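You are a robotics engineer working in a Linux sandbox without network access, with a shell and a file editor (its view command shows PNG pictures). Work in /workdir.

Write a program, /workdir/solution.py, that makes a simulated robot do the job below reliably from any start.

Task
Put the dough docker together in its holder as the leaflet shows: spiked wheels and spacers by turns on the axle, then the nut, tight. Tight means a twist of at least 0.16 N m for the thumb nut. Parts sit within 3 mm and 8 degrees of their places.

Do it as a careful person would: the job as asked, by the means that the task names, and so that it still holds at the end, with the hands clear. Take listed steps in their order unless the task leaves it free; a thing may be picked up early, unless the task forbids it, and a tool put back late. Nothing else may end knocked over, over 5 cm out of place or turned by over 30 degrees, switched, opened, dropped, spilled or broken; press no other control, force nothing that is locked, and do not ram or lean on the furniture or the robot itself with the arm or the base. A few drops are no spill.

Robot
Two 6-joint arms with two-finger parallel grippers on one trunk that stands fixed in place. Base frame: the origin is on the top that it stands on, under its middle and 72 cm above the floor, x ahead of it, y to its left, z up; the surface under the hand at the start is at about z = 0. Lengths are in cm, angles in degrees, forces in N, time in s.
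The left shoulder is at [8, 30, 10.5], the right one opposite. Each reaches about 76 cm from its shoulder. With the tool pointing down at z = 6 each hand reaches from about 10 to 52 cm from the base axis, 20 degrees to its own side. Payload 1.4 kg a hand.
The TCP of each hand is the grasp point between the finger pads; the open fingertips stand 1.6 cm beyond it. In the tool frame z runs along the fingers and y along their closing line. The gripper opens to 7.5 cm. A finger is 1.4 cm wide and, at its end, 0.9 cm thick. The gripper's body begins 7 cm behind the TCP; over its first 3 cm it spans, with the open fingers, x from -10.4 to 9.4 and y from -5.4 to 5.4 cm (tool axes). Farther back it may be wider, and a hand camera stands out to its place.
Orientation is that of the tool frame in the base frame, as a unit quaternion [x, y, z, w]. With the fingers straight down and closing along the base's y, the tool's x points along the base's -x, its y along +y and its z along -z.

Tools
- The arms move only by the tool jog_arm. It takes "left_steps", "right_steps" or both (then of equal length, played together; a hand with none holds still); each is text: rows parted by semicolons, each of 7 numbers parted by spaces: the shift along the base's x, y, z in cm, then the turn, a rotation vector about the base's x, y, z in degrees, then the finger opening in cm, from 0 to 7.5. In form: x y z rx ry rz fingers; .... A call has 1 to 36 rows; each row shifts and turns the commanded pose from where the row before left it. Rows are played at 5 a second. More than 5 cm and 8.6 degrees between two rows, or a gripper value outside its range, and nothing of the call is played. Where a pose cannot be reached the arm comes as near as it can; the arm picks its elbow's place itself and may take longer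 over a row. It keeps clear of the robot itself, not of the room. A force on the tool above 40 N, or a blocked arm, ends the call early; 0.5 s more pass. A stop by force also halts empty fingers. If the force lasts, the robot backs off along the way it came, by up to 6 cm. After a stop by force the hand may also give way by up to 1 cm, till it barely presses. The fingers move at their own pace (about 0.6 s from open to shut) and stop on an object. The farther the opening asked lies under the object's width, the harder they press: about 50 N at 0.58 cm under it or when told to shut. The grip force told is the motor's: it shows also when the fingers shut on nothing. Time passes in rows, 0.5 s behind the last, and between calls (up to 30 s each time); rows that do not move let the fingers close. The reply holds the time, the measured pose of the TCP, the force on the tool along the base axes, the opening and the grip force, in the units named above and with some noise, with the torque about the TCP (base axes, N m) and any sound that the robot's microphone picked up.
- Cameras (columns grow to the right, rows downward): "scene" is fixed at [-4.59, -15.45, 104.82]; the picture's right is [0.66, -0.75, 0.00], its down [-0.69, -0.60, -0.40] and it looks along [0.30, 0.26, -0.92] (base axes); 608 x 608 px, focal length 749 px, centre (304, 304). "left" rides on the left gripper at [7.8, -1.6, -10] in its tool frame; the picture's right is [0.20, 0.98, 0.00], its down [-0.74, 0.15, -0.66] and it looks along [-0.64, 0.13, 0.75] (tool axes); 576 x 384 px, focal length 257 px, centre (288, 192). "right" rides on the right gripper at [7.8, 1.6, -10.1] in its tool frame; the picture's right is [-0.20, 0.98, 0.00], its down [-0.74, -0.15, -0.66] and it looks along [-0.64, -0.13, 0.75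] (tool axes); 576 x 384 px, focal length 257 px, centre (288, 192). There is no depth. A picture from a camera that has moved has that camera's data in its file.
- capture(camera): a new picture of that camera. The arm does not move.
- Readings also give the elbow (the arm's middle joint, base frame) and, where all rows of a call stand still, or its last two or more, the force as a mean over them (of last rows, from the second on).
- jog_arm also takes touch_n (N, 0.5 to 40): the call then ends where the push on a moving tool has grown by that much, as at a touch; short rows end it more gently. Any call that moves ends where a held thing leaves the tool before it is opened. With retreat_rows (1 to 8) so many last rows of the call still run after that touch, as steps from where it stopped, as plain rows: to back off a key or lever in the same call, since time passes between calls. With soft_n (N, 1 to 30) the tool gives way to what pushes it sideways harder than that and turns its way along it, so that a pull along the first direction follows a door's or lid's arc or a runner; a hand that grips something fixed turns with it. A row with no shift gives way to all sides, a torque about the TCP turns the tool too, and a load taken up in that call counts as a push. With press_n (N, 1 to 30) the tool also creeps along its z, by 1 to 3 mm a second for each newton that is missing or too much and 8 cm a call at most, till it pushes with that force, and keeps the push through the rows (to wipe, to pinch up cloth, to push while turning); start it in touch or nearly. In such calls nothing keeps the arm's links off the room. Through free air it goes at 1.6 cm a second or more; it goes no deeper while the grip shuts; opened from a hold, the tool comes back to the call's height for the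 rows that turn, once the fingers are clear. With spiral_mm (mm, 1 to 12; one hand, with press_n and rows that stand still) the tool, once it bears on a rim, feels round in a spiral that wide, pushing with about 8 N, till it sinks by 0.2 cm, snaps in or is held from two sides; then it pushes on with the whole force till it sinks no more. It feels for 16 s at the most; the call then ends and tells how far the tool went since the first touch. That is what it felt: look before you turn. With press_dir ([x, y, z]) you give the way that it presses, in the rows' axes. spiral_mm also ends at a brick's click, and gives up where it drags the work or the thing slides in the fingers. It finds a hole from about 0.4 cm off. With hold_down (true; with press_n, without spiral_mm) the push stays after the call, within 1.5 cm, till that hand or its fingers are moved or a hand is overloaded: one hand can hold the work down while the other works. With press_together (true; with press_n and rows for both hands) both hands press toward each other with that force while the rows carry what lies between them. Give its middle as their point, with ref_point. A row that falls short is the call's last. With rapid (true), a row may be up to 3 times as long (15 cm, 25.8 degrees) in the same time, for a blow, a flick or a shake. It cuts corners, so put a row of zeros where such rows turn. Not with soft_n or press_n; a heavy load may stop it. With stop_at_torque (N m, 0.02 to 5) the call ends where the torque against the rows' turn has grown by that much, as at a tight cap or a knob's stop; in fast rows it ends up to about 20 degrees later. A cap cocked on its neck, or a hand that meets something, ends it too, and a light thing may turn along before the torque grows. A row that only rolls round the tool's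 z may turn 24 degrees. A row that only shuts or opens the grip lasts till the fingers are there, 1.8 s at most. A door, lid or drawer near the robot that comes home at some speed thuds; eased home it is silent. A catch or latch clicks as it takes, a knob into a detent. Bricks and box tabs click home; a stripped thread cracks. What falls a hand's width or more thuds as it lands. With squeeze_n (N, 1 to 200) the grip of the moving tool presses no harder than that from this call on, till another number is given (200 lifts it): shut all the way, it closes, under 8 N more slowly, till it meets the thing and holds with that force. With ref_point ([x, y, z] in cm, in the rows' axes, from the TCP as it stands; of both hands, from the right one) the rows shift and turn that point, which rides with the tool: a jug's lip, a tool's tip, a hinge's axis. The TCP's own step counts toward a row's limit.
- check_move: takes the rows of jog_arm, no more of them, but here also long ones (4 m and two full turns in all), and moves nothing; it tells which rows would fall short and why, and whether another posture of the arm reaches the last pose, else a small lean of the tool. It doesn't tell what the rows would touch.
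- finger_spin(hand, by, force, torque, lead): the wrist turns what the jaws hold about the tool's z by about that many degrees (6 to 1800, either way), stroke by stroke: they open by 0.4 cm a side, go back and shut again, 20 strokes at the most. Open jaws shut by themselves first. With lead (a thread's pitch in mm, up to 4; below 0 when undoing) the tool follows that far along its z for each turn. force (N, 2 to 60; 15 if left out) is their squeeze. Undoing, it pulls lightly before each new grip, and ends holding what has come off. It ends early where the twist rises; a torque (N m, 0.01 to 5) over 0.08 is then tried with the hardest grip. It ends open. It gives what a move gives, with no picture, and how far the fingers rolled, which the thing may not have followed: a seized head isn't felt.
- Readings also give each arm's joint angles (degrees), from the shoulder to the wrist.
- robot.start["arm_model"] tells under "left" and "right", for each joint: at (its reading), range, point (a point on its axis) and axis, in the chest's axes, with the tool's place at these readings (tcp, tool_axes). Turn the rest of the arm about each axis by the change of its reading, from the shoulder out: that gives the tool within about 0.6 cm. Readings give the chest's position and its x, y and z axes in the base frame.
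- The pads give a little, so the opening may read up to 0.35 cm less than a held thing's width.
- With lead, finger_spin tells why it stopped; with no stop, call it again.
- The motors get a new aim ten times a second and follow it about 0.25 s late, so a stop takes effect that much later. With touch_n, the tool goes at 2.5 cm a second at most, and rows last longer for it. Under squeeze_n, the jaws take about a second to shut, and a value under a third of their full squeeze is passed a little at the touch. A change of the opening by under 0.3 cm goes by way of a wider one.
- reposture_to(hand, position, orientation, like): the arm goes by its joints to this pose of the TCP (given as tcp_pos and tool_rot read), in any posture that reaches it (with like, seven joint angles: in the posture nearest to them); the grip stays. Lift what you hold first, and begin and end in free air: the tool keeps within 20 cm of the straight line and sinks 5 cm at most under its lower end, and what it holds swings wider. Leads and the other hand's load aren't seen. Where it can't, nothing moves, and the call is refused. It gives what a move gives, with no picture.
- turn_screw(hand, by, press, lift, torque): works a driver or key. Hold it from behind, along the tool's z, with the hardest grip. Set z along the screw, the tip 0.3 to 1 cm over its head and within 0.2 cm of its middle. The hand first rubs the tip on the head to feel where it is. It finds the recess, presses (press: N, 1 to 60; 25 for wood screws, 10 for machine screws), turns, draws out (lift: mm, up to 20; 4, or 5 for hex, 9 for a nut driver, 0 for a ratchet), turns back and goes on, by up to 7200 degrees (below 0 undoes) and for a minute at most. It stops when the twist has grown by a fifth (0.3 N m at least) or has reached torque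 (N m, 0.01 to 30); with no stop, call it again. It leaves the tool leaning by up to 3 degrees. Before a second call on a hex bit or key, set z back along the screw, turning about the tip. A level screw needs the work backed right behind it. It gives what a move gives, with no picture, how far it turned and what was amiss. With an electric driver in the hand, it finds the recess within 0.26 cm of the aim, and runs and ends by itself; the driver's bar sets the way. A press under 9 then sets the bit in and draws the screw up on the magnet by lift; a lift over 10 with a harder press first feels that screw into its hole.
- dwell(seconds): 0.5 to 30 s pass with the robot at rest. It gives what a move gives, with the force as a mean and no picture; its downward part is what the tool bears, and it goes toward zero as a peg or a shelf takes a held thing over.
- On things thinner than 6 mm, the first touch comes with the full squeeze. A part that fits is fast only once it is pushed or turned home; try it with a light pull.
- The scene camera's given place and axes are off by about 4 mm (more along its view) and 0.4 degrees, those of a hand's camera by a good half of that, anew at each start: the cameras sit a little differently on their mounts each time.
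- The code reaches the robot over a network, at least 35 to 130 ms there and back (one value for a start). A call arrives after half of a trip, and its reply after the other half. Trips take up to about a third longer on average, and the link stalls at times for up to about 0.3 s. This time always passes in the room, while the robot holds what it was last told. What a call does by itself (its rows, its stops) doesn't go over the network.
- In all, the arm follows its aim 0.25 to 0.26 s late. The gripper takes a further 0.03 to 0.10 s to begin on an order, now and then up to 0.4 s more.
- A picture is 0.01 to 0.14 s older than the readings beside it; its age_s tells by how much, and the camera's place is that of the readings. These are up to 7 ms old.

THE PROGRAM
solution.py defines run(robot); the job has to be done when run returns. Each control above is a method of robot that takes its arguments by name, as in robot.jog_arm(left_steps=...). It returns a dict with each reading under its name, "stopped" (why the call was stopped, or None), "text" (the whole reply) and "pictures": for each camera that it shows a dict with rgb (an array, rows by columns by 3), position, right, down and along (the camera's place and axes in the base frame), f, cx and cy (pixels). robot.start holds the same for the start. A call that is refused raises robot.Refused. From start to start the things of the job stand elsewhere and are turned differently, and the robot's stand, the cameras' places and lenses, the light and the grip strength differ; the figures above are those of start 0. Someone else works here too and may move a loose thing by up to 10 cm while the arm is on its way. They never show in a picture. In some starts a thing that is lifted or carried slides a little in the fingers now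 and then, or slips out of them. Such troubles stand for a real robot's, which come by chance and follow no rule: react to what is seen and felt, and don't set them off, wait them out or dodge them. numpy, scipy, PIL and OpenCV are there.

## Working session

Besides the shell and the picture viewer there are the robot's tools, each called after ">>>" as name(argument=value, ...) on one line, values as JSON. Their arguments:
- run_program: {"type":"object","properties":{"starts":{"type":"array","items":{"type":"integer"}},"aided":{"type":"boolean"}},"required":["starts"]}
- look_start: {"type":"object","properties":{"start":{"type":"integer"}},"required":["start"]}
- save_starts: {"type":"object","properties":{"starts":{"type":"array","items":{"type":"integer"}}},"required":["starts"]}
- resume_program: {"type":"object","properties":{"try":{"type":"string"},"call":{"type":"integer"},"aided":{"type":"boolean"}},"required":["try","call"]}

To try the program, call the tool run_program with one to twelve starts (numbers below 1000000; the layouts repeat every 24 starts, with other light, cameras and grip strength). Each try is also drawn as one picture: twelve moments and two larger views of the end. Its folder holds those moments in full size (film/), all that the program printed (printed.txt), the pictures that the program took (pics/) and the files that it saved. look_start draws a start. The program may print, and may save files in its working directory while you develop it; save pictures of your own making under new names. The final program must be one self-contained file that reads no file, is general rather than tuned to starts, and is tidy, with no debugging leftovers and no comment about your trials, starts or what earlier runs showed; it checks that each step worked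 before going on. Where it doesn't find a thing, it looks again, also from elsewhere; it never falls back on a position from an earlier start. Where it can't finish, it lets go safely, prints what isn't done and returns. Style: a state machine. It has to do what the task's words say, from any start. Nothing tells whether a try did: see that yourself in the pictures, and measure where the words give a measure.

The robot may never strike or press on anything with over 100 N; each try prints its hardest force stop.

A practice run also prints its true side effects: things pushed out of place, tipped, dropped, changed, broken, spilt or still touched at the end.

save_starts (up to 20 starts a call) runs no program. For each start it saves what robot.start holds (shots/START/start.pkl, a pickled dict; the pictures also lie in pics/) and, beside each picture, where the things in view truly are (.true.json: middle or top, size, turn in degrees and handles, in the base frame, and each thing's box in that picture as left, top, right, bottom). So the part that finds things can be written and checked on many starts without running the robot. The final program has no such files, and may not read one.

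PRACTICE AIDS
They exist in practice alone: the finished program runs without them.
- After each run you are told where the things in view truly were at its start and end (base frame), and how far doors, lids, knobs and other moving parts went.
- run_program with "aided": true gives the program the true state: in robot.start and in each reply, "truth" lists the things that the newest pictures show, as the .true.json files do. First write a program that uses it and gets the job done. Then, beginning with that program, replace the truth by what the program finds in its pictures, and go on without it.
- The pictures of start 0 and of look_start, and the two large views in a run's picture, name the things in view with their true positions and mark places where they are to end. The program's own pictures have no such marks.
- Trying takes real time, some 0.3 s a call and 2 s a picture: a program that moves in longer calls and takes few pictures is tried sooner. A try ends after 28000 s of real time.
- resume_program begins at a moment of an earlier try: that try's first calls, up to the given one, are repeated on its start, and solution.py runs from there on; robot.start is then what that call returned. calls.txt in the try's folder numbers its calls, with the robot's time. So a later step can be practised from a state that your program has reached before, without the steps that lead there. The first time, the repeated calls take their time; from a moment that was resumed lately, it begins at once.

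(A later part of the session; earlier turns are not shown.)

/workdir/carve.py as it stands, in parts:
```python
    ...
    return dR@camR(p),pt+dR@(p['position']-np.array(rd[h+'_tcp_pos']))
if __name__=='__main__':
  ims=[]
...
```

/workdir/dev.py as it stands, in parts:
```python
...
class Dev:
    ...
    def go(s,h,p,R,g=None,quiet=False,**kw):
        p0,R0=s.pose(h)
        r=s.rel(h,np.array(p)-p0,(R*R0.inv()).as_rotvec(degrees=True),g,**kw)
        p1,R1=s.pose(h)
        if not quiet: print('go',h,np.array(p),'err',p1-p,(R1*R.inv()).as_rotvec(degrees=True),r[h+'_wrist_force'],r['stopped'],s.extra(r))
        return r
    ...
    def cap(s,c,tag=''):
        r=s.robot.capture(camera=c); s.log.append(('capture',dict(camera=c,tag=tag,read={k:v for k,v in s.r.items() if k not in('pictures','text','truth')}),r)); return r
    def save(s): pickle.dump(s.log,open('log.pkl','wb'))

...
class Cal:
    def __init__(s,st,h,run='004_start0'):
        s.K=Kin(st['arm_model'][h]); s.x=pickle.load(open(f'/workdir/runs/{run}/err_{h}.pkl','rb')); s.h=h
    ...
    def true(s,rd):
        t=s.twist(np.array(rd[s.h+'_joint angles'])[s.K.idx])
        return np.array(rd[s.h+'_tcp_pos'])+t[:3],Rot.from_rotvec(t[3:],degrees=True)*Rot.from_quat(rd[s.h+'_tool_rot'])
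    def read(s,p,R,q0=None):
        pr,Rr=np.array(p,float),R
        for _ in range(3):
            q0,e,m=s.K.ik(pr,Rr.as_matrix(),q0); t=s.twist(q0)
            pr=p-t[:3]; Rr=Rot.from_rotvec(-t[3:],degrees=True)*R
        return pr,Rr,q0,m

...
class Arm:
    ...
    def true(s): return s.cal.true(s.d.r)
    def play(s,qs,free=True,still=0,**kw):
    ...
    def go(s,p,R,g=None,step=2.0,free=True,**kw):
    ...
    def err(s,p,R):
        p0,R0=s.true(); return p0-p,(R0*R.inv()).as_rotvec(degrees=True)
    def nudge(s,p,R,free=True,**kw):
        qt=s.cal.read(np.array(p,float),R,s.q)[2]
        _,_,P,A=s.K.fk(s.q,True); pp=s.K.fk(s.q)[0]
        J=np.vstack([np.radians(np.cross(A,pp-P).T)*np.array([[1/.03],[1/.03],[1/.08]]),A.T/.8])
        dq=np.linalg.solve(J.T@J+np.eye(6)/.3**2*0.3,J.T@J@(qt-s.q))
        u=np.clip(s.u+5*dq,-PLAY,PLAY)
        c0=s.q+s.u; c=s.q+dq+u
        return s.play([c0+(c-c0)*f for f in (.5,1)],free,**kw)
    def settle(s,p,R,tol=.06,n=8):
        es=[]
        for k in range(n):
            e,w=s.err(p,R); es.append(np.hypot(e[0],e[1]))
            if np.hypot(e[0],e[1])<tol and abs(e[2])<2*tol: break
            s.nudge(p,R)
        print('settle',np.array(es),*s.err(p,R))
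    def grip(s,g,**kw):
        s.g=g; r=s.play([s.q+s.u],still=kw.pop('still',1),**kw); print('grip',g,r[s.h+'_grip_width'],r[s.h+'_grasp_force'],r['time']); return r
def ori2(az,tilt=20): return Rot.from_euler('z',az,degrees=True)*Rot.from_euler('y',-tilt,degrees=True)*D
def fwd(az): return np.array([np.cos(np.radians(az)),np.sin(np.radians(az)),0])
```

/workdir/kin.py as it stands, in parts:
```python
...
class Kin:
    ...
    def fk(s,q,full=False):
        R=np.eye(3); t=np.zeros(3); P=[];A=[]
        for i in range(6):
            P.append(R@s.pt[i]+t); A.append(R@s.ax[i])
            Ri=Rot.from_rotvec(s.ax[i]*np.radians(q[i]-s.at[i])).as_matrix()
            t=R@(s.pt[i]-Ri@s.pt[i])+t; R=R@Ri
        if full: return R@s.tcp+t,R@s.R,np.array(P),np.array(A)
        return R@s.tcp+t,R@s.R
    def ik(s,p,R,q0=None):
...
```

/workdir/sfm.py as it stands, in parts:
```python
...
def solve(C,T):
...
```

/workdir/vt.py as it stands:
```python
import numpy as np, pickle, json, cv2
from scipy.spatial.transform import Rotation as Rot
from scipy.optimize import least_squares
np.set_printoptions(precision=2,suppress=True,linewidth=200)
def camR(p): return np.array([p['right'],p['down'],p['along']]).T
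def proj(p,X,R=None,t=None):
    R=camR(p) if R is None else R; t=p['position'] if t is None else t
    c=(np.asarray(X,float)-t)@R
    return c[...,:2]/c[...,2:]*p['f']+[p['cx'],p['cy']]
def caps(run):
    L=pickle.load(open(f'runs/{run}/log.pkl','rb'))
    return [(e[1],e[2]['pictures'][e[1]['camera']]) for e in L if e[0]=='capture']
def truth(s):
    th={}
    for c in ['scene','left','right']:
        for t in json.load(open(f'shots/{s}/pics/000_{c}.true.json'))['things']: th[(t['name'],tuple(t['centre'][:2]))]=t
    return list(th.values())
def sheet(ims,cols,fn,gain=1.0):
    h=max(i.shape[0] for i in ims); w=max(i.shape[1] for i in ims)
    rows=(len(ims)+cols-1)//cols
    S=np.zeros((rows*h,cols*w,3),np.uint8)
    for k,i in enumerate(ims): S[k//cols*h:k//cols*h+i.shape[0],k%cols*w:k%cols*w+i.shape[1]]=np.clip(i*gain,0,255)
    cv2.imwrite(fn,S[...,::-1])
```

View /workdir/v/a.png

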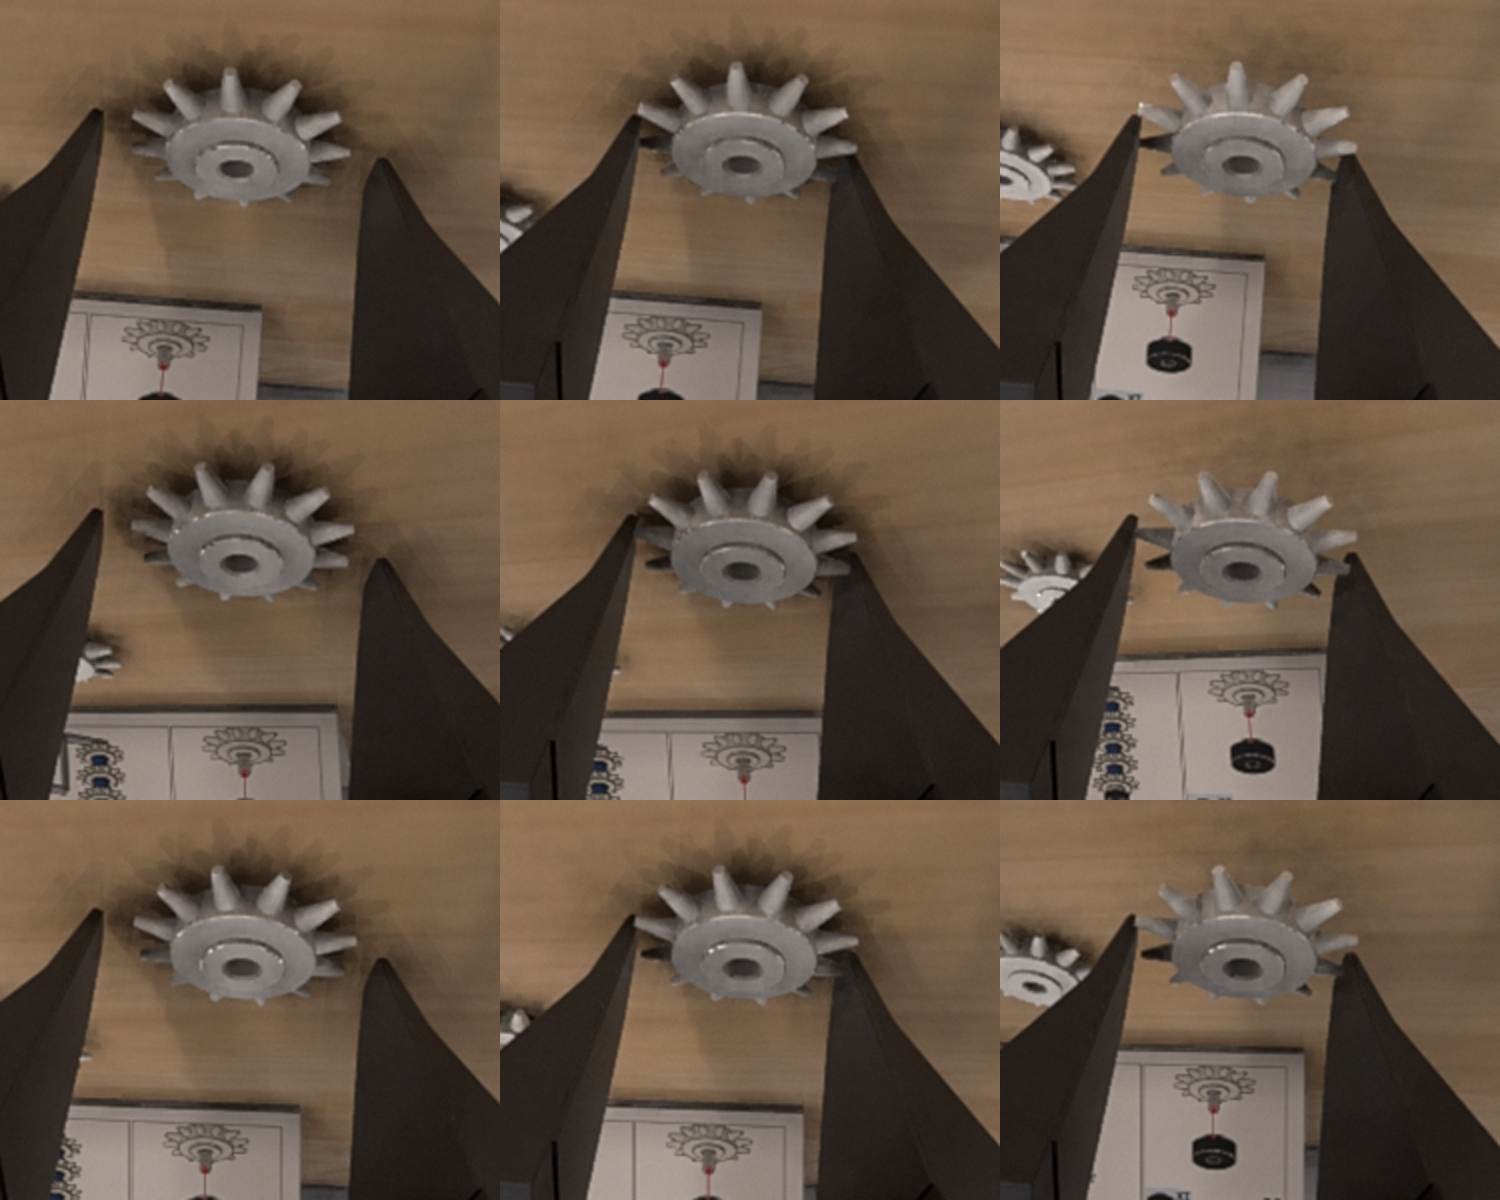

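```bash
cd /workdir; cat > rect.py <<'EOF'
from vt import *
def rect(p,R,t,o,a,b,x0,x1,z0,z1,s,gam=.7,flip=True):
    zz,xx=np.mgrid[z0:z1:1/s,x0:x1:1/s]; X=np.array(o)+np.outer(xx.ravel(),a)+np.outer(zz.ravel(),b)
    u=(proj(p,X,R,t)-0.5).astype(np.float32).reshape(*xx.shape,2)
    im=cv2.remap(np.clip(255*(p['rgb']/200.)**gam,0,255).astype(np.uint8),u[...,0],u[...,1],cv2.INTER_CUBIC)
    o=im.copy()
    for x in range(x0,x1): cv2.line(o,(int((x-x0)*s),0),(int((x-x0)*s),9999),(255,0,0) if x==0 else (255,255,0)); 
    for z in range(z0,z1): cv2.line(o,(0,int((z-z0)*s)),(9999,int((z-z0)*s)),(255,0,0) if z==0 else (255,255,0)); 
    im=cv2.addWeighted(im,.75,o,.25,0)
    for x in range(x0,x1,2): cv2.putText(im,str(x),(int((x-x0)*s),12),0,.4,(255,0,0))
    for z in range(z0,z1,2): cv2.putText(im,str(z),(0,int((z-z0)*s)),0,.4,(255,0,0))
    return im
if __name__=='__main__':
    C=caps('004_start0'); R,t,P,cnt=pickle.load(open('runs/004_start0/sfm.pkl','rb'))
    ims=[rect(C[k][1],R[k],t[k],[23.3,2,0],[1,0,0],[0,0,-1],-5,20,-17,1,34) for k in (14,11,3)]
    ims+=[rect(C[k][1],R[k],t[k],[23.3,2,0.8],[1,0,0],[0,-1,0],-5,20,-9,9,34) for k in (8,)]
    sheet(ims,2,'v/a.png')
EOF
python3 rect.py
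```

```text
(no output)
```

View /workdir/v/a.png

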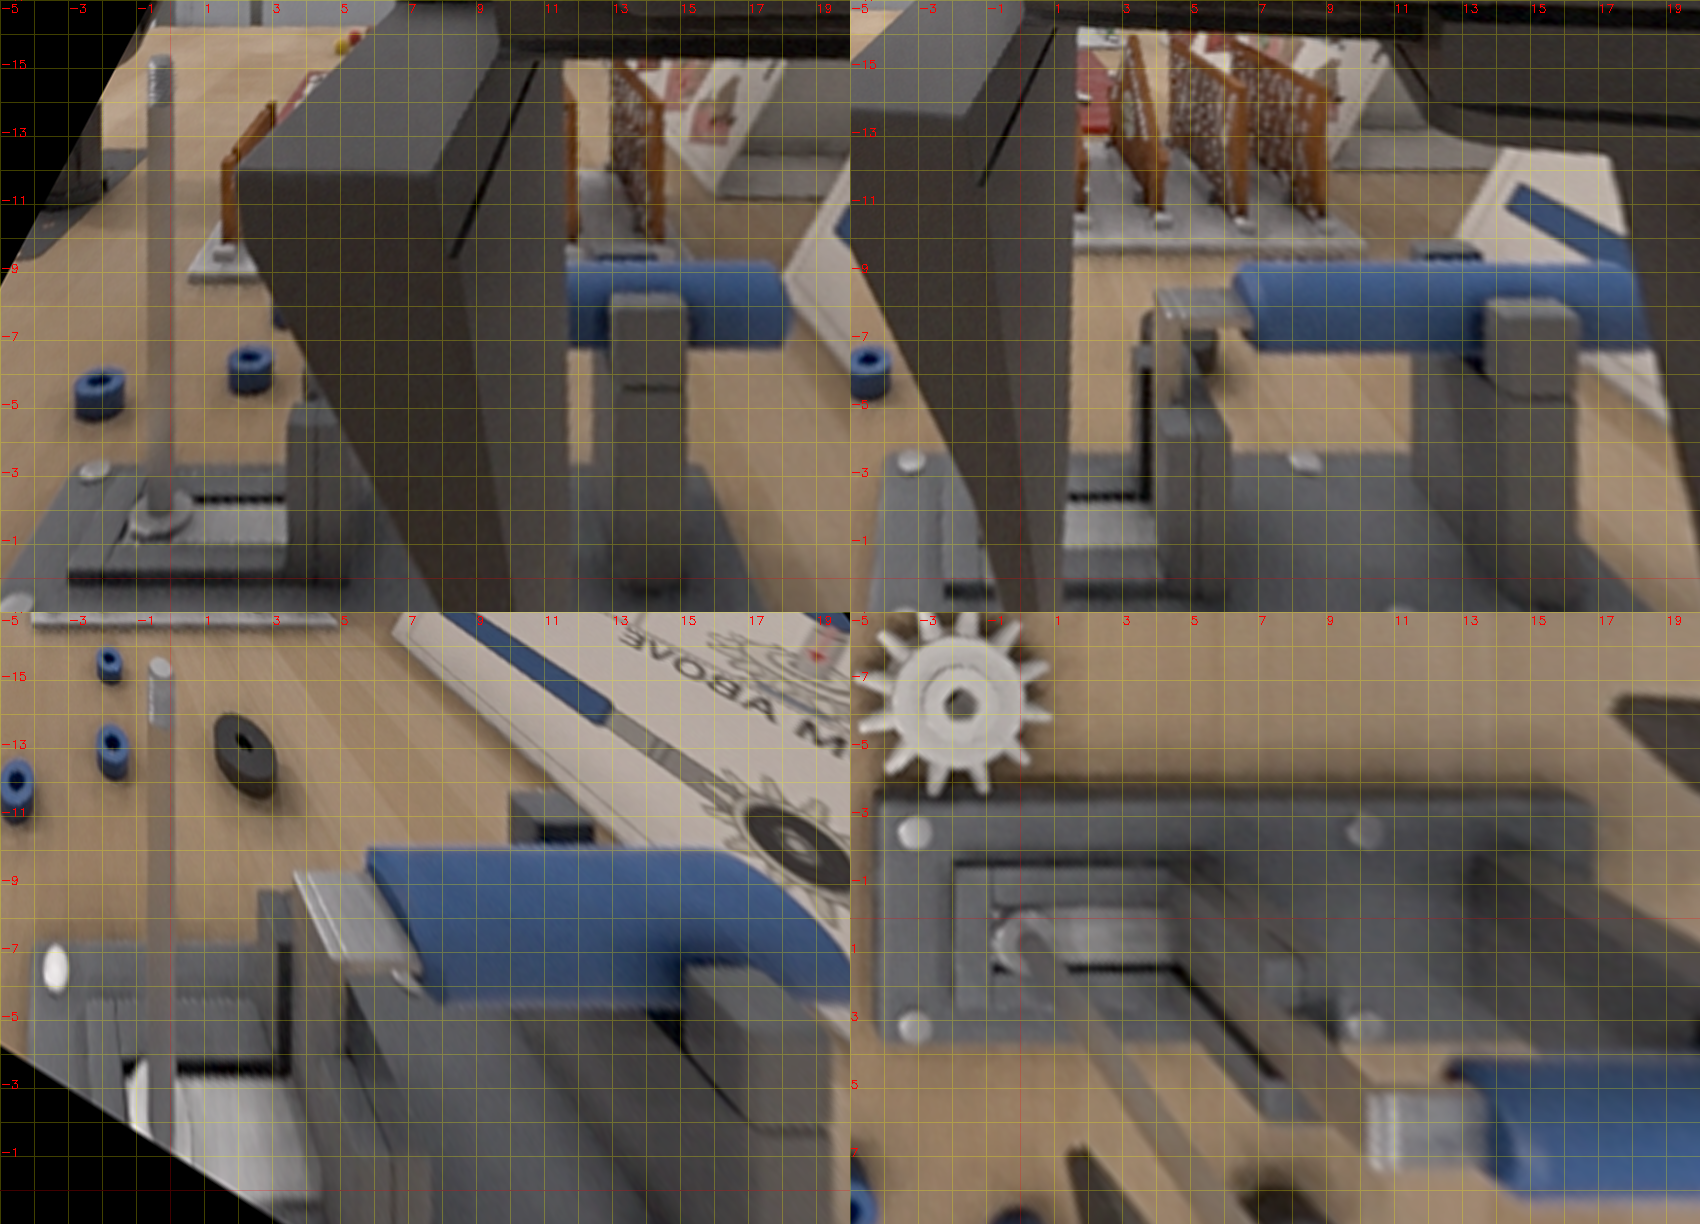

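```bash
cd /workdir; cat > exp.py <<'EOF'
from dev import *
AX=np.array([23.0,2.0,15.4])
PARK={'left':([28,22,22],-20,25),'right':([26,-16,24],40,25)}
def park(A):
    p,az,t=PARK[A.h]; A.go(np.array(p,float),ori2(az,t),step=3)
def near(r,c,name):
    t=[t for t in r['truth'] if t['name']==name]
    return min(t,key=lambda t:np.linalg.norm(np.array(t['centre'])-c))
def pick(d,A,name,c,az,tilt,opening,sq=25):
    c=np.array([*c,0.]); R=ori2(az,tilt); p=c-0.3*fwd(az)+[0,0,1.95]
    A.go(p+[0,0,18],R,opening,step=3)
    A.go(p+[0,0,3],R); d.cap(A.h,'pre')
    A.go(p,R,step=1); A.settle(p,R,.1); d.cap(A.h,'open')
    A.grip(0,squeeze_n=sq,still=3)
    offs=[]
    for z in (2,8):
        A.go(p+[0,0,z],R); r=d.cap(A.h,'held'); t=near(r,p+[0,0,z-1.2],name); pt,Rt=A.true(); offs.append(Rt.inv().apply(t['centre']-pt)); print(t['tilt'],offs[-1])
    A.go(p+[0,0,19],R,step=3)
    return np.mean(offs,0),t['size'][2]
def thread(d,A,name,off,H,az,tilt,depth,opening,bias=(0,0,0),other=None):
    R=ori2(az,tilt); at=lambda gap: AX+bias+[0,0,gap+H/2]-R.apply(off)
    A.go(at(3.0),R,step=3); d.cap(A.h,'g3')
    A.go(at(1.2),R); A.settle(at(1.2),R); d.cap(A.h,'g1.2')
    for gap in (.9,.6,.3,0,-.3,-.6,-.9,-1.2,-1.5):
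        r=A.nudge(at(gap),R,free=gap>0); e,w=A.err(at(gap),R); print(gap,e,w,r[A.h+'_wrist_force'],A.u)
        if gap in(.3,-.6,-1.5):
            r=d.cap(A.h,'g%g'%gap); t=near(r,AX,name); print('   ',t['centre'],t['tilt'])
            if other: d.cap(other,'obs')
        if e[2]>.5: print('blocked'); return False
    if depth>1.6:
        r=A.go(at(-depth),R,step=.8,free=False); print('low',*A.err(at(-depth),R),r[A.h+'_wrist_force'],A.u); d.cap(A.h,'low')
    r=A.grip(opening,still=3); r=d.cap(A.h,'rel')
    A.go(at(3),R); r=d.cap(A.h,'after')
    if other: r=d.cap(other,'obs')
    print([(t['name'],t['centre'],t['tilt']) for t in r['truth'] if np.hypot(*(np.array(t['centre'])-AX)[:2])<3 or 'frame' in t['name']])
    return True
EOF
cat > solution.py <<'EOF'
import sys; sys.path.insert(0,'/workdir')
from exp import *
def run(robot):
    sys.stdout=open('out.txt','w',buffering=1)
    d=Dev(robot); L=Arm(d,'left'); Rr=Arm(d,'right')
    try:
        L.go([38,28,20],ori2(0,20)); Rr.go([38,-28,22],ori2(0,25)); park(Rr)
        W=[((33.3,24.3),-10),((39.6,14.8),-11),((18.6,17.7),-45),((6.8,14.6),-88),((21.3,8.5),33)]
        S=[((18,-6.4),30),((11.9,-4),50),((23.5,-8.1),10),((24.3,-13.3),10)]
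        for k in range(5):
            off,H=pick(d,L,'spiked wheel',*W[k],20,7.5)
            if not thread(d,L,'spiked wheel',off,H,-55,20,[5,5,5,3,1.5][k],7.2,other='right'): return
            L.go([22,15,24],ori2(-60,25),step=3)
            if k==4: break
            off,H=pick(d,Rr,'spacer',*S[k],20,4.0)
            if not thread(d,Rr,'spacer',off,H,60,20,[5,5,4,2][k],3.2,other='left'): return
            Rr.go([20,-11,24],ori2(55,25),step=3)
    finally: d.save()
EOF
sed -i "s/'right':(\[26,-16,24\],40,25)/'right':([20,-11,24],55,25)/" exp.py
```

```text
(no output)
```

>>> run_program(starts=[0], aided=true)

```text
start 0: the program ran to its end; ended at 79 s after 77 calls; force stops 0; side effects: docker spacer0 is still touched; picture: runs/008_start0/film.png
truly, at the start (base frame, cm): spiked wheel middle [6.8, 14.6, 0.7], turned 77.0 degrees; spacer middle [18.0, -6.4, 0.6], turned 61.0 degrees; spiked wheel middle [18.6, 17.7, 0.7], turned 120.0 degrees; spacer middle [11.9, -4.0, 0.6], turned -147.0 degrees; spiked wheel middle [21.3, 8.5, 0.7], turned -12.0 degrees; spacer middle [23.5, -8.1, 0.6], turned 54.0 degrees; spiked wheel middle [33.3, 24.3, 0.7], turned -145.0 degrees; spacer middle [24.3, -13.3, 0.6], turned -151.0 degrees; spiked wheel middle [39.6, 14.8, 0.7], turned 154.0 degrees; thumb nut middle [31.0, -7.7, 0.9], turned -56.0 degrees; roof panel middle [38.0, -25.0, 4.9], turned -90.0 degrees; roof panel middle [42.5, -25.0, 4.9], turned -90.0 degrees; window gable middle [33.5, -25.0, 5.7], turned -90.0 degrees; door gable middle [29.0, -25.0, 5.7], turned -90.0 degrees; large panel holder middle [31.3, -25.0, 1.0], turned -90.0 degrees; gingerbread wall middle [24.5, -25.0, 3.3], turned -90.0 degrees
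truly, at the end (base frame, cm): spiked wheel middle [6.8, 14.6, 0.7], turned 77.0 degrees; spacer middle [22.9, 2.1, 16.9], turned 86.0 degrees; spiked wheel middle [18.6, 17.7, 0.7], turned 120.0 degrees; spacer middle [11.9, -4.0, 0.6], turned -147.0 degrees; spiked wheel middle [21.3, 8.5, 0.7], turned -12.0 degrees; spacer middle [23.5, -8.1, 0.6], turned 54.0 degrees; spiked wheel middle [23.0, 2.0, 2.7], turned 171.0 degrees; spacer middle [24.3, -13.3, 0.6], turned -151.0 degrees; spiked wheel middle [39.6, 14.8, 0.7], turned 154.0 degrees; thumb nut middle [31.0, -7.7, 0.9], turned -56.0 degrees; docker frame middle [31.6, 2.0, 8.3], turned 0.0 degrees; door gable middle [29.0, -25.0, 5.7], turned -90.0 degrees; gingerbread wall middle [24.5, -25.0, 3.3], turned -90.0 degrees; gingerbread wall middle [20.0, -25.0, 3.3], turned -90.0 degrees; window gable middle [33.5, -25.0, 5.7], turned -90.0 degrees; large panel holder middle [31.3, -25.0, 1.0], turned -90.0 degrees
```

```bash
cd /workdir; cut -c1-200 runs/008_start0/out.txt; cat > show.py <<'EOF'
from vt import *
import sys
run=sys.argv[1]; C=caps(run); ks=eval(sys.argv[2]) if len(sys.argv)>2 else range(len(C))
box=eval(sys.argv[3]) if len(sys.argv)>3 else (170,40,410,240); sc=float(sys.argv[4]) if len(sys.argv)>4 else 1.5
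ims=[]
for k in ks:
    m,p=C[k]; im=p['rgb'][box[1]:box[3],box[0]:box[2]]; im=np.clip(cv2.resize(im,None,fx=sc,fy=sc,interpolation=2)*1.4,0,255).astype(np.uint8)
    cv2.putText(im,f"{k} {m['camera'][0]} {m['tag']}",(3,14),0,.5,(255,255,0),1); ims.append(im)
sheet(ims,int(1800//ims[0].shape[1]),'v/a.png')
EOF
python3 show.py 008_start0 "range(3,27)" 
```

```text
settle [0.06] [ 0.06  0.02 -0.12] [0.09 0.06 0.03]
grip 0 5.5 22.3 15.4
0 [0.23 0.23 1.13]
0 [0.24 0.26 1.17]
settle [0.13 0.18 0.01] [0.   0.01 0.04] [ 0.03 -0.05  0.03]
0.9 [-0.07 -0.   -0.02] [ 0.56  0.42 -0.08] [-0.8, 2.5, 1.1] [ 0.18  0.57  0.63 -0.43  0.24  0.09]
0.6 [ 0.09  0.07 -0.2 ] [1.34 0.94 0.13] [-0.6, 1.2, 1.3] [-0.04  0.26  0.6  -0.71  0.41  0.16]
0.3 [-0.09 -0.02  0.11] [ 1.23  0.85 -0.23] [0.0, 0.8, 0.5] [ 0.22 -0.04  0.78 -0.72  0.17  0.32]
    [23.0, 2.0, 16.4] 1
0 [ 0.15  0.02 -0.24] [2.13 1.17 0.14] [-1.4, 1.9, 0.2] [-0.21  0.17  0.6  -0.57  0.29  0.24]
-0.3 [-0.02 -0.04 -0.03] [ 1.99  1.36 -0.06] [2.0, -1.9, 1.5] [ 0.37 -0.78  0.65 -0.6  -0.06  0.28]
-0.6 [-0.01  0.02  0.06] [ 2.2   1.51 -0.01] [0.3, -0.9, 1.8] [ 0.2  -0.68  0.73 -0.76  0.15  0.09]
    [23.0, 2.0, 15.4] 2
-0.9 [-0.02  0.01  0.02] [ 2.36  1.56 -0.  ] [0.5, 0.0, 1.3] [ 0.26  0.01  0.48 -0.53  0.18 -0.02]
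-1.2 [-0.03  0.02 -0.03] [ 2.59  1.41 -0.21] [-0.2, 0.9, 0.2] [ 0.13  0.34  0.45 -0.53  0.16  0.05]
-1.5 [0.05 0.05 0.07] [2.48 1.63 0.26] [0.2, -1.0, 1.9] [ 0.03  0.29  0.79 -0.83  0.02  0.13]
    [23.0, 2.0, 14.6] 3
low [-0.09  0.08 -0.16] [ 0.58  0.44 -0.03] [2.3, -3.2, 2.1] [ 0.33 -0.99  0.69 -0.94 -0.1  -0.14]
grip 7.2 7.21 0.3 40.3
[('spiked wheel', [23.0, 2.0, 2.7], 0), ('docker frame', [31.6, 2.0, 8.3], 0)]
settle [0.17 0.11 0.19 0.12 0.15 0.16 0.13 0.11] [ 0.06 -0.19 -0.07] [-0.35 -0.21 -0.23]
grip 0 1.71 22.8 61.3
1 [ 0.05 -0.19  1.35]
1 [0.14 0.06 1.33]
settle [0.31 0.16 0.1  0.06 0.11 0.09 0.04] [ 0.03  0.03 -0.06] [ 0.21  0.36 -0.01]
0.9 [-0.03  0.09  0.21] [0.1  0.28 0.13] [1.0, 0.6, 0.9] [0.22 0.23 0.78 0.56 0.48 0.42]
0.6 [-0.02  0.    0.4 ] [-0.13  0.43  0.16] [1.0, 1.9, 1.8] [-0.13  0.85  0.78  0.15  0.6   0.43]
0.3 [-0.02 -0.01  0.7 ] [-0.13  0.43  0.16] [0.4, 1.4, 2.1] [-0.09  0.85  0.78 -0.72  0.65  0.44]
    [22.9, 2.1, 16.9] 1
blockedTraceback (most recent call last):
  File "/workdir/show.py", line 7, in <module>
    m,p=C[k]; im=p['rgb'][box[1]:box[3],box[0]:box[2]]; im=np.clip(cv2.resize(im,None,fx=sc,fy=sc,interpolation=2)*1.4,0,255).astype(np.uint8)
        ~^^^
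IndexError: list index out of range
```

View /workdir/v/a.png

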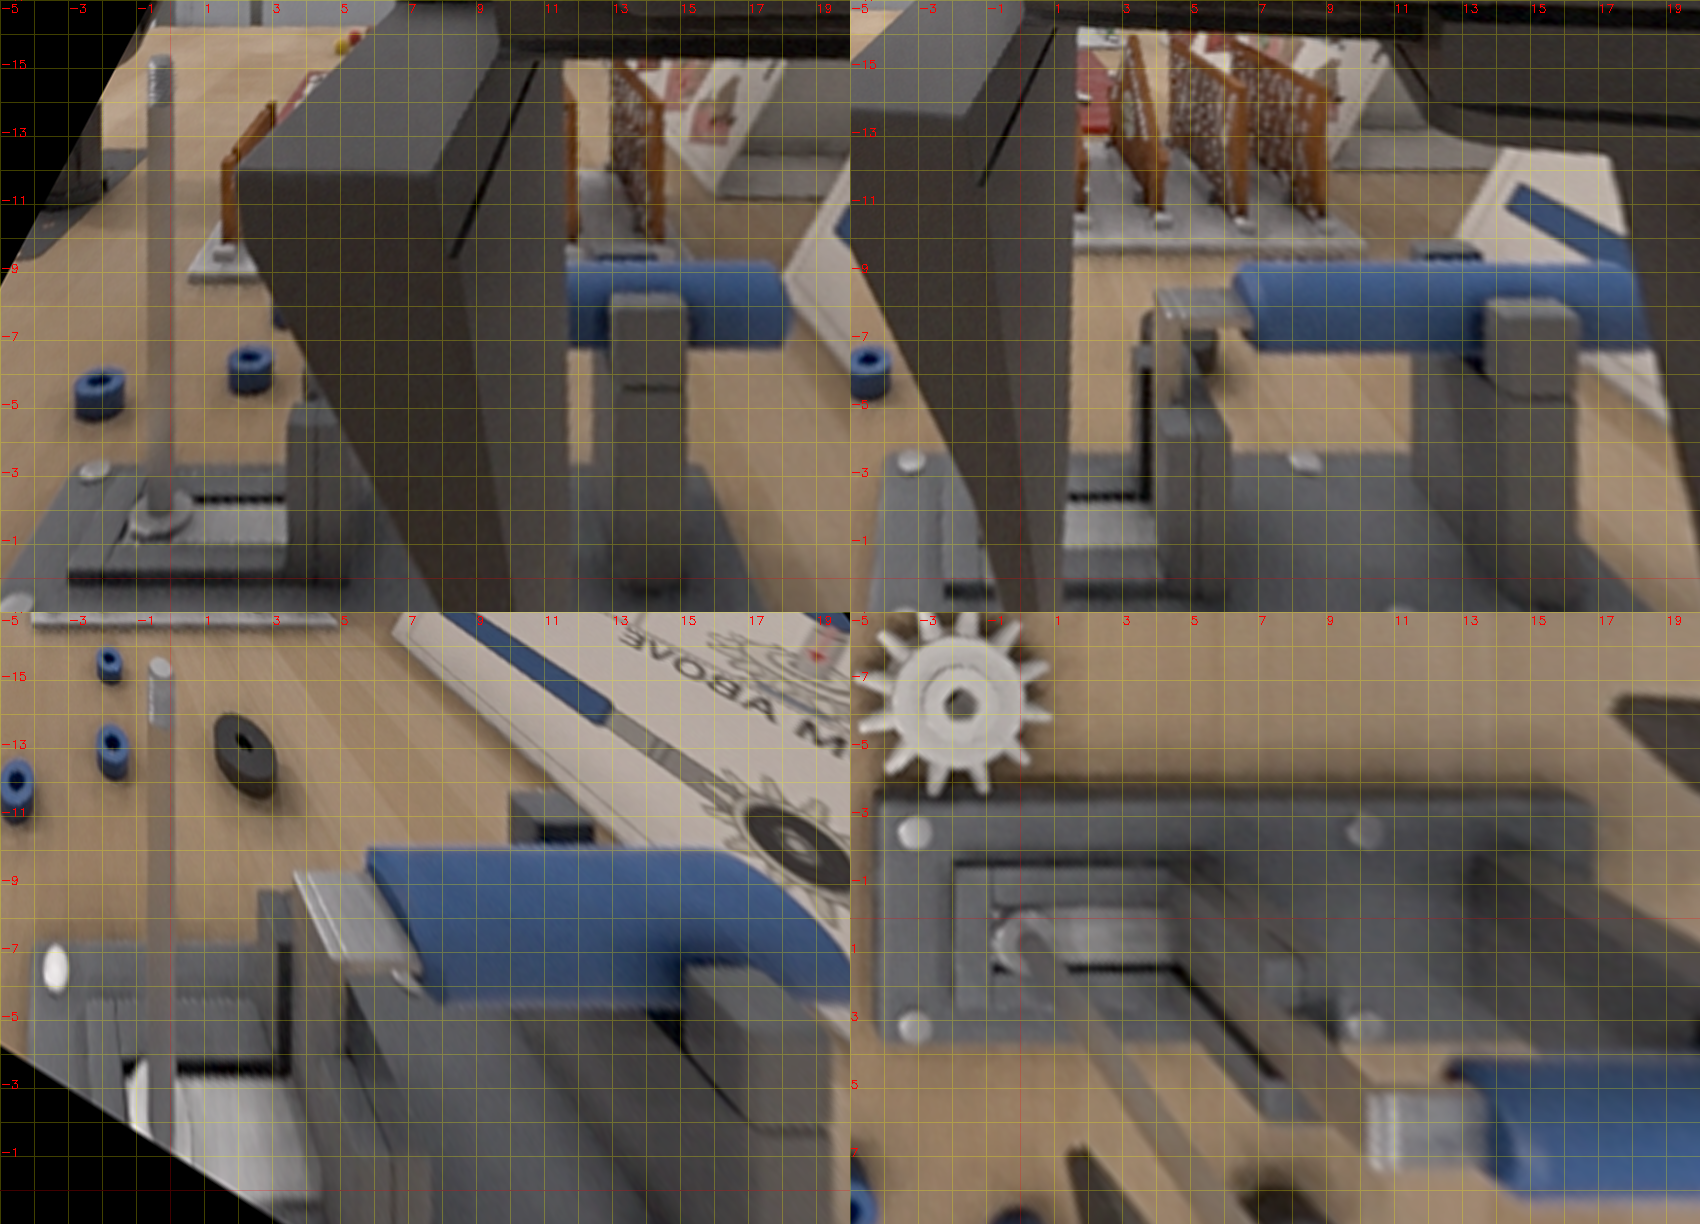

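```bash
cd /workdir; cat > track.py <<'EOF'
from vt import *
from kin import Kin
import sys
def track(run,h):
    L=pickle.load(open(f'runs/{run}/log.pkl','rb')); st=L[0][1]; K=Kin(st['arm_model'][h])
    p=np.array(st[h+'_tcp_pos']); R=Rot.from_quat(st[h+'_tool_rot']); out=[]
    for e in L[1:]:
        if e[0]!='jog_arm' or h+'_steps' not in e[1]: continue
        rows=e[1][h+'_steps'].split(';')
        for row in rows:
            v=np.array(row.split(),float); p=p+v[:3]; R=Rot.from_rotvec(v[3:6],degrees=True)*R
        r=e[2]; q0=np.array(r[h+'_joint angles'])[K.idx]
        pp,RR,P,A=K.fk(q0,True); J=np.radians(np.cross(A,pp-P).T); q=q0+J.T@np.linalg.solve(J@J.T+np.eye(3)*0.01,np.array(r[h+'_tcp_pos'])-pp)
        qc=K.ik(p,R.as_matrix(),q0)[0]; out.append((len(rows),qc,q,r[h+'_wrist_force'],r['time'],p-r[h+'_tcp_pos']))
    return out
if __name__=='__main__':
    o=track(sys.argv[1],sys.argv[2])
    for a,b in zip(o[:-1],o[1:]): print('%2d'%b[0],'u',b[1]-b[2],'dq',b[2]-a[2],b[3],b[5])
EOF
python3 track.py 008_start0 right | cut -c1-170;  python3 show.py 008_start0 "range(4,24)"
```

```text
13 u [ 0.32  0.39 -0.61  0.28  0.39  0.28] dq [ 48.81 -15.28   8.21   7.19  -3.11  -5.2 ] [-0.3, -1.1, -3.2] [0.03 0.11 0.12]
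 7 u [0.21 0.42 0.05 0.1  0.66 0.52] dq [12.28  7.85  2.83 -2.63 11.92 34.99] [0.7, -1.0, -0.1] [ 0.07  0.01 -0.2 ]
 9 u [-0.41  0.46  0.43 -0.61  0.03 -0.39] dq [  0.05  -1.01  35.17 -34.11   0.63   0.9 ] [-1.0, 0.7, 1.4] [ 0.18 -0.13 -0.36]
 4 u [-0.18  0.7   0.39 -0.67 -0.35 -0.49] dq [-0.36  2.13  5.19 -7.45 -0.62 -0.7 ] [-1.7, 0.7, 1.9] [-0.02 -0.07 -0.44]
 2 u [ 0.    0.36 -0.58 -0.5  -0.31 -0.45] dq [ 0.34  0.29 -0.11 -0.2   0.08  0.  ] [-1.1, -3.5, -0.9] [0.15 0.47 0.14]
 2 u [-0.1  -0.78 -0.41 -0.03  0.11 -0.04] dq [-0.4  -0.08 -0.29 -0.01  0.16 -0.41] [-0.3, 0.0, -2.9] [0.22 0.29 0.53]
 2 u [ 0.2  -0.3   0.26  0.5  -0.42  0.31] dq [ 0.37 -0.44  0.05  0.18 -0.24  0.2 ] [2.4, 1.7, 0.0] [-0.34 -0.18 -0.03]
 2 u [-0.19  0.44  0.55 -0.03 -0.01  0.32] dq [-0.32  0.44  0.2   0.06  0.11  0.1 ] [0.2, 0.2, 1.4] [-0.1  -0.36 -0.43]
 2 u [ 0.12 -0.09 -0.21 -0.44 -0.16  0.37] dq [ 0.36 -0.01 -0.03 -0.02 -0.14  0.01] [0.2, 0.5, -0.7] [0.03 0.36 0.16]
 2 u [-0.21 -0.24 -0.6  -0.35  0.52  0.2 ] dq [-0.33 -0.32 -0.08 -0.27  0.12  0.09] [-0.1, 0.9, 0.9] [0.44 0.39 0.41]
 2 u [0.14 0.21 0.1  0.16 0.26 0.04] dq [ 0.29  0.13  0.04 -0.07  0.11 -0.09] [0.8, 1.3, 1.0] [-0.06 -0.14 -0.14]
 2 u [-0.14  0.15  0.39  0.4   0.05 -0.04] dq [-0.2  -0.04  0.24  0.27  0.3   0.09] [0.9, 1.1, 0.7] [-0.11 -0.42 -0.26]
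 4 u [-0.06  0.13  0.42  0.36  0.06  0.05] dq [-0.08  0.03 -0.03  0.04 -0.02 -0.09] [0.2, 0.9, 0.7] [-0.14 -0.4  -0.26]
 3 u [ 0.07 -0.71 -0.68  0.48 -0.32  0.09] dq [ 0.42 -1.59 -3.47  5.02 -0.51  0.  ] [0.1, -0.4, -1.8] [-0.02  0.28  0.59]
 5 u [-0.2  -0.68 -0.9   0.77  0.33  0.23] dq [ -0.44  -2.61 -11.5   14.01   0.02  -0.11] [-0.6, 0.0, -2.4] [ 0.19 -0.    0.7 ]
 5 u [ 0.11  0.41 -0.32  0.22  0.38  0.14] dq [  0.34   3.91 -29.38  25.61   0.28   0.2 ] [-0.8, -3.5, -4.3] [ 0.08  0.05 -0.03]
 7 u [ 0.08  1.32 -1.09 -1.37 -1.05 -0.44] dq [ -3.88  18.42 -18.22  -2.13 -10.35 -31.71] [-2.9, -6.1, -4.4] [ 0.24  1.13 -0.18]
 3 u [ 0.51 -0.38  0.26 -0.55 -0.29 -0.25] dq [ 0.27 -0.63  5.9  -7.37 -1.13 -0.19] [2.3, 3.6, 3.2] [-0.29  0.27  0.13]
 2 u [ 0.28 -0.43 -0.02  0.36  0.07 -0.19] dq [ 0.13 -0.1   0.49 -0.01  0.19 -0.1 ] [0.0, -1.6, -2.6] [-0.22 -0.12  0.24]
 2 u [-0.02 -0.61 -0.27  0.1   0.09 -0.  ] dq [-0.05 -0.04 -0.37  0.36  0.12  0.09] [1.6, 3.4, 0.4] [ 0.01 -0.06  0.48]
 2 u [ 0.04 -0.64 -0.26  0.22  0.18  0.26] dq [ 0.03  0.04 -0.03  0.14 -0.01 -0.1 ] [-0.7, -0.9, -2.1] [-0.04 -0.1   0.49]
 2 u [ 0.22 -0.63 -0.47  0.24  0.25  0.35] dq [-0.24  0.   -0.05  0.05 -0.08  0.1 ] [-1.1, -2.0, -3.0] [-0.11 -0.    0.59]
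 2 u [ 0.34 -0.58 -0.63  0.29  0.17  0.41] dq [ 0.24 -0.02 -0.03 -0.02 -0.02  0.01] [0.9, 0.4, -1.5] [-0.18  0.07  0.63]
 2 u [ 0.19 -0.55 -0.64  0.25  0.22  0.4 ] dq [-0.11 -0.03  0.02  0.04  0.01 -0.  ] [1.7, 0.8, -1.3] [-0.07  0.04  0.62]
 2 u [0.28 0.43 0.54 0.21 0.07 0.41] dq [ 0.18  0.05  0.   -0.04  0.11 -0.  ] [1.0, 0.6, 0.9] [-0.25 -0.08 -0.53]
 2 u [-0.07  1.28  0.58 -0.19  0.2   0.41] dq [-0.09 -0.03  0.26 -0.02 -0.01  0.  ] [1.0, 1.9, 1.8] [ 0.1   0.04 -1.03]
 2 u [-0.04  1.72  0.98 -1.16  0.25  0.42] dq [-0.04 -0.01  0.01  0.01 -0.08 -0.01] [0.4, 1.4, 2.1] [ 0.25  0.34 -1.43]
```

View /workdir/v/a.png

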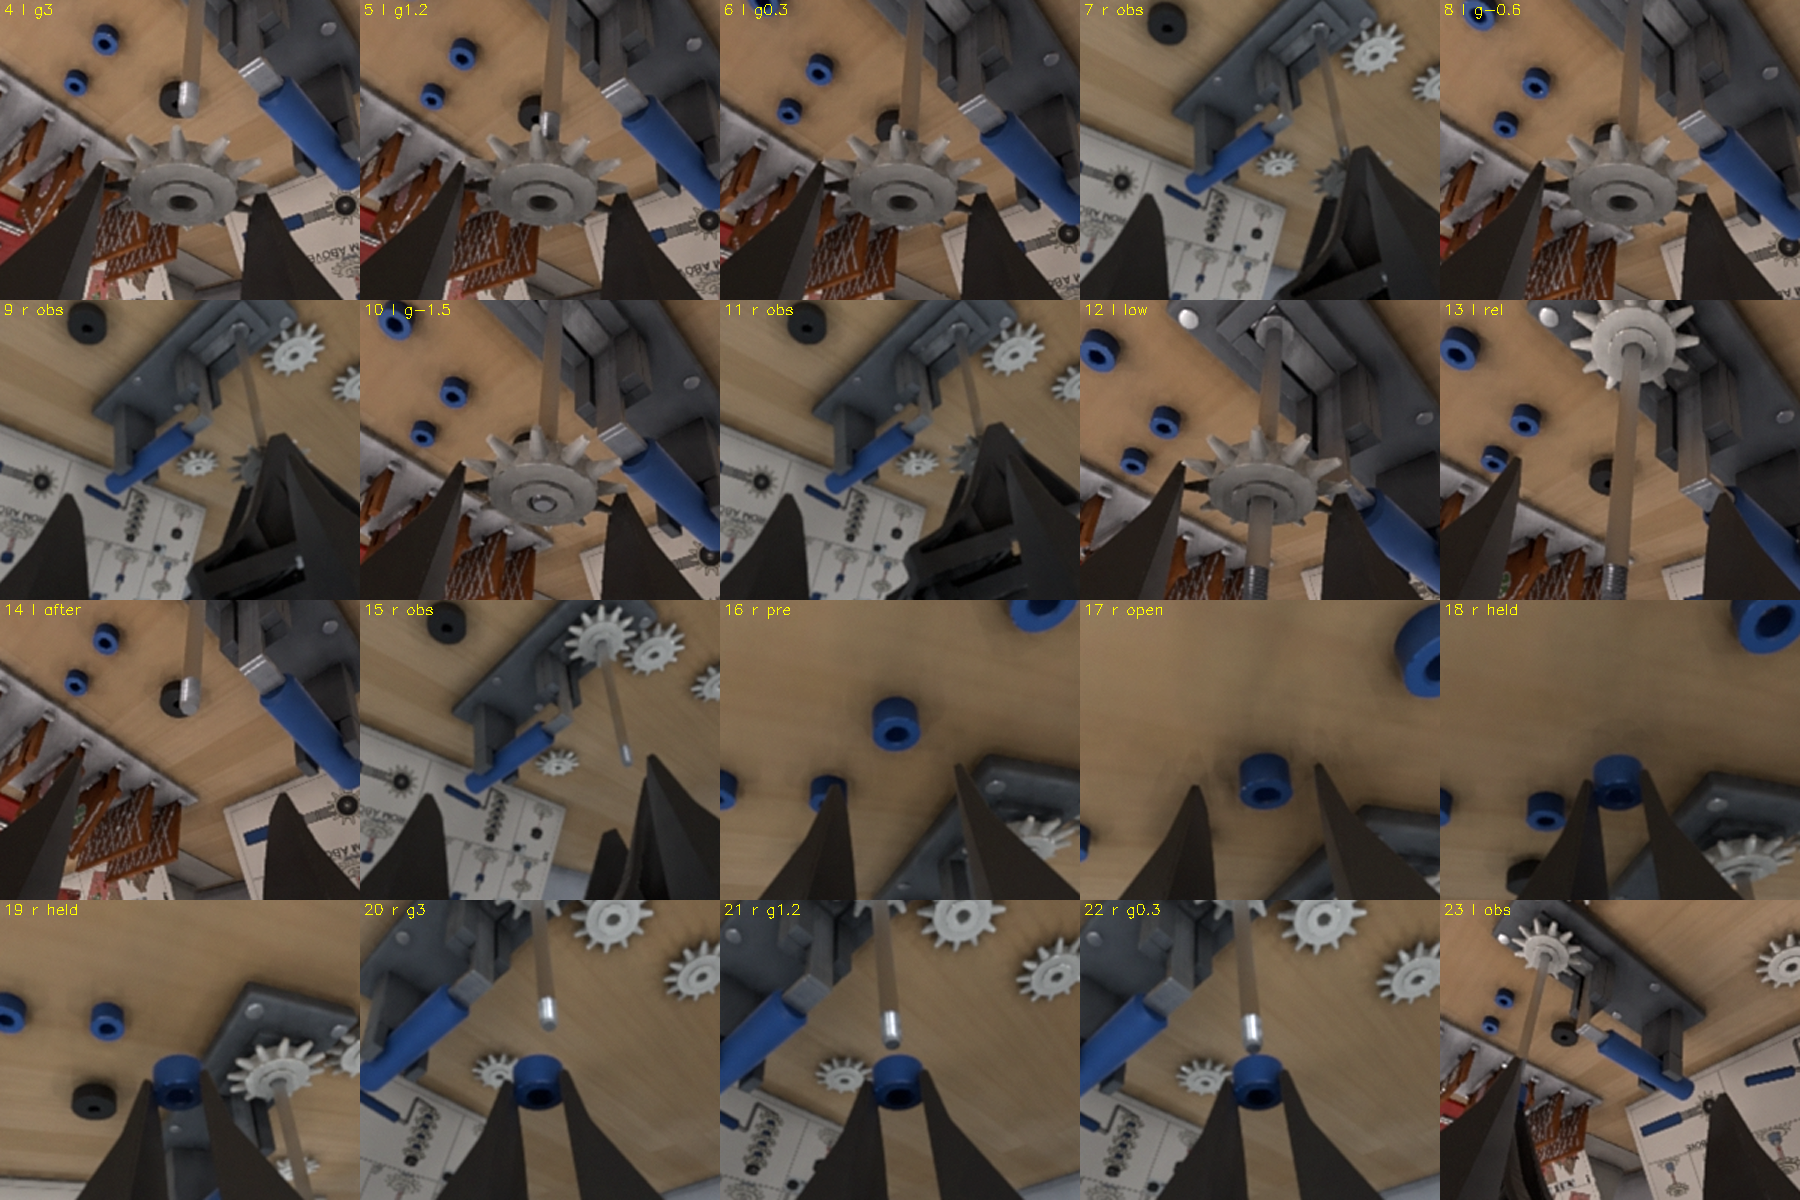

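```bash
cd /workdir; cat > solution.py <<'EOF'
import sys; sys.path.insert(0,'/workdir')
from exp import *
def run(robot):
    sys.stdout=open('out.txt','w',buffering=1)
    d=Dev(robot); L=Arm(d,'left'); A=Arm(d,'right')
    try:
        A.go([38,-28,22],ori2(0,25)); R=ori2(60,20); p=np.array([23,2,21.])
        A.go(p,R,step=3)
        for j in (1,2,3,0):
            q0=A.q.copy(); c0=A.q+A.u; out=[]; c=0
            for st in [.25]*9+[-.25]*18+[.25]*9:
                c+=st; cc=c0.copy(); cc[j]+=c
                r=A.play([cc],free=False); pp,_,P,Ax=A.K.fk(A.q,True)
                out.append((c,(A.q-q0)[j],(np.cross(Ax,(pp-P)/100)@r['right_wrist_force']+Ax@r['right_torque'])[j]))
            out=np.array(out); print('joint',j); print(out.T); print(A.q-q0)
        rng=np.random.default_rng(0); c0=A.q+A.u
        for amp,n in [(1.5,6),(1.0,4),(2.0,8)]:
            us=[]
            for k in range(8):
                c=c0+rng.normal(size=6)*.3
                A.play([c+amp*(1-i/n)*(-1)**i*np.array([.6,1,-1,1,1,.6]) for i in range(n+1)],free=False); us.append(A.u)
            print('dither',amp,n,np.mean(us,0),np.std(us,0))
        qa=A.cal.read(p+[0,0,0],R,A.q)[2]; qb=A.cal.read(p+[0,0,-2],R,A.q)[2]
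        for n in (3,8):
          us=[]
          for k in range(6):
            A.play([qa,qa],free=False); A.play([qa+(qb-qa)*i/n for i in range(1,n+1)],free=False); us.append(np.r_[A.u,A.err(p-[0,0,2],R)[0]])
          print('descent',n,np.mean(us,0),np.std(us,0))
    finally: d.save()
EOF
```

```text
(no output)
```

>>> run_program(starts=[0])

```text
start 0: the program ran to its end; ended at 203 s after 194 calls; force stops 0; side effects: none; picture: runs/009_start0/film.png
truly, at the start (base frame, cm): spiked wheel middle [6.8, 14.6, 0.7], turned 77.0 degrees; spacer middle [18.0, -6.4, 0.6], turned 61.0 degrees; spiked wheel middle [18.6, 17.7, 0.7], turned 120.0 degrees; spacer middle [11.9, -4.0, 0.6], turned -147.0 degrees; spiked wheel middle [21.3, 8.5, 0.7], turned -12.0 degrees; spacer middle [23.5, -8.1, 0.6], turned 54.0 degrees; spiked wheel middle [33.3, 24.3, 0.7], turned -145.0 degrees; spacer middle [24.3, -13.3, 0.6], turned -151.0 degrees; spiked wheel middle [39.6, 14.8, 0.7], turned 154.0 degrees; thumb nut middle [31.0, -7.7, 0.9], turned -56.0 degrees; roof panel middle [38.0, -25.0, 4.9], turned -90.0 degrees; roof panel middle [42.5, -25.0, 4.9], turned -90.0 degrees; window gable middle [33.5, -25.0, 5.7], turned -90.0 degrees; door gable middle [29.0, -25.0, 5.7], turned -90.0 degrees; large panel holder middle [31.3, -25.0, 1.0], turned -90.0 degrees; gingerbread wall middle [24.5, -25.0, 3.3], turned -90.0 degrees
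truly, at the end (base frame, cm): spiked wheel middle [6.8, 14.6, 0.7], turned 77.0 degrees; spacer middle [18.0, -6.4, 0.6], turned 61.0 degrees; spiked wheel middle [18.6, 17.7, 0.7], turned 120.0 degrees; spacer middle [11.9, -4.0, 0.6], turned -147.0 degrees; spiked wheel middle [21.3, 8.5, 0.7], turned -12.0 degrees; spacer middle [23.5, -8.1, 0.6], turned 54.0 degrees; spiked wheel middle [33.3, 24.3, 0.7], turned -145.0 degrees; spiked wheel middle [39.6, 14.8, 0.7], turned 154.0 degrees; thumb nut middle [31.0, -7.7, 0.9], turned -56.0 degrees; docker frame middle [31.7, 2.0, 8.3], turned 0.0 degrees; leaflet middle [57.4, 4.9, 13.3], turned -90.0 degrees; door gable middle [29.0, -25.0, 5.7], turned -90.0 degrees; gingerbread wall middle [24.5, -25.0, 3.3], turned -90.0 degrees; window gable middle [33.5, -25.0, 5.7], turned -90.0 degrees; large panel holder middle [31.3, -25.0, 1.0], turned -90.0 degrees; roof panel middle [38.0, -25.0, 4.9], turned -90.0 degrees
```

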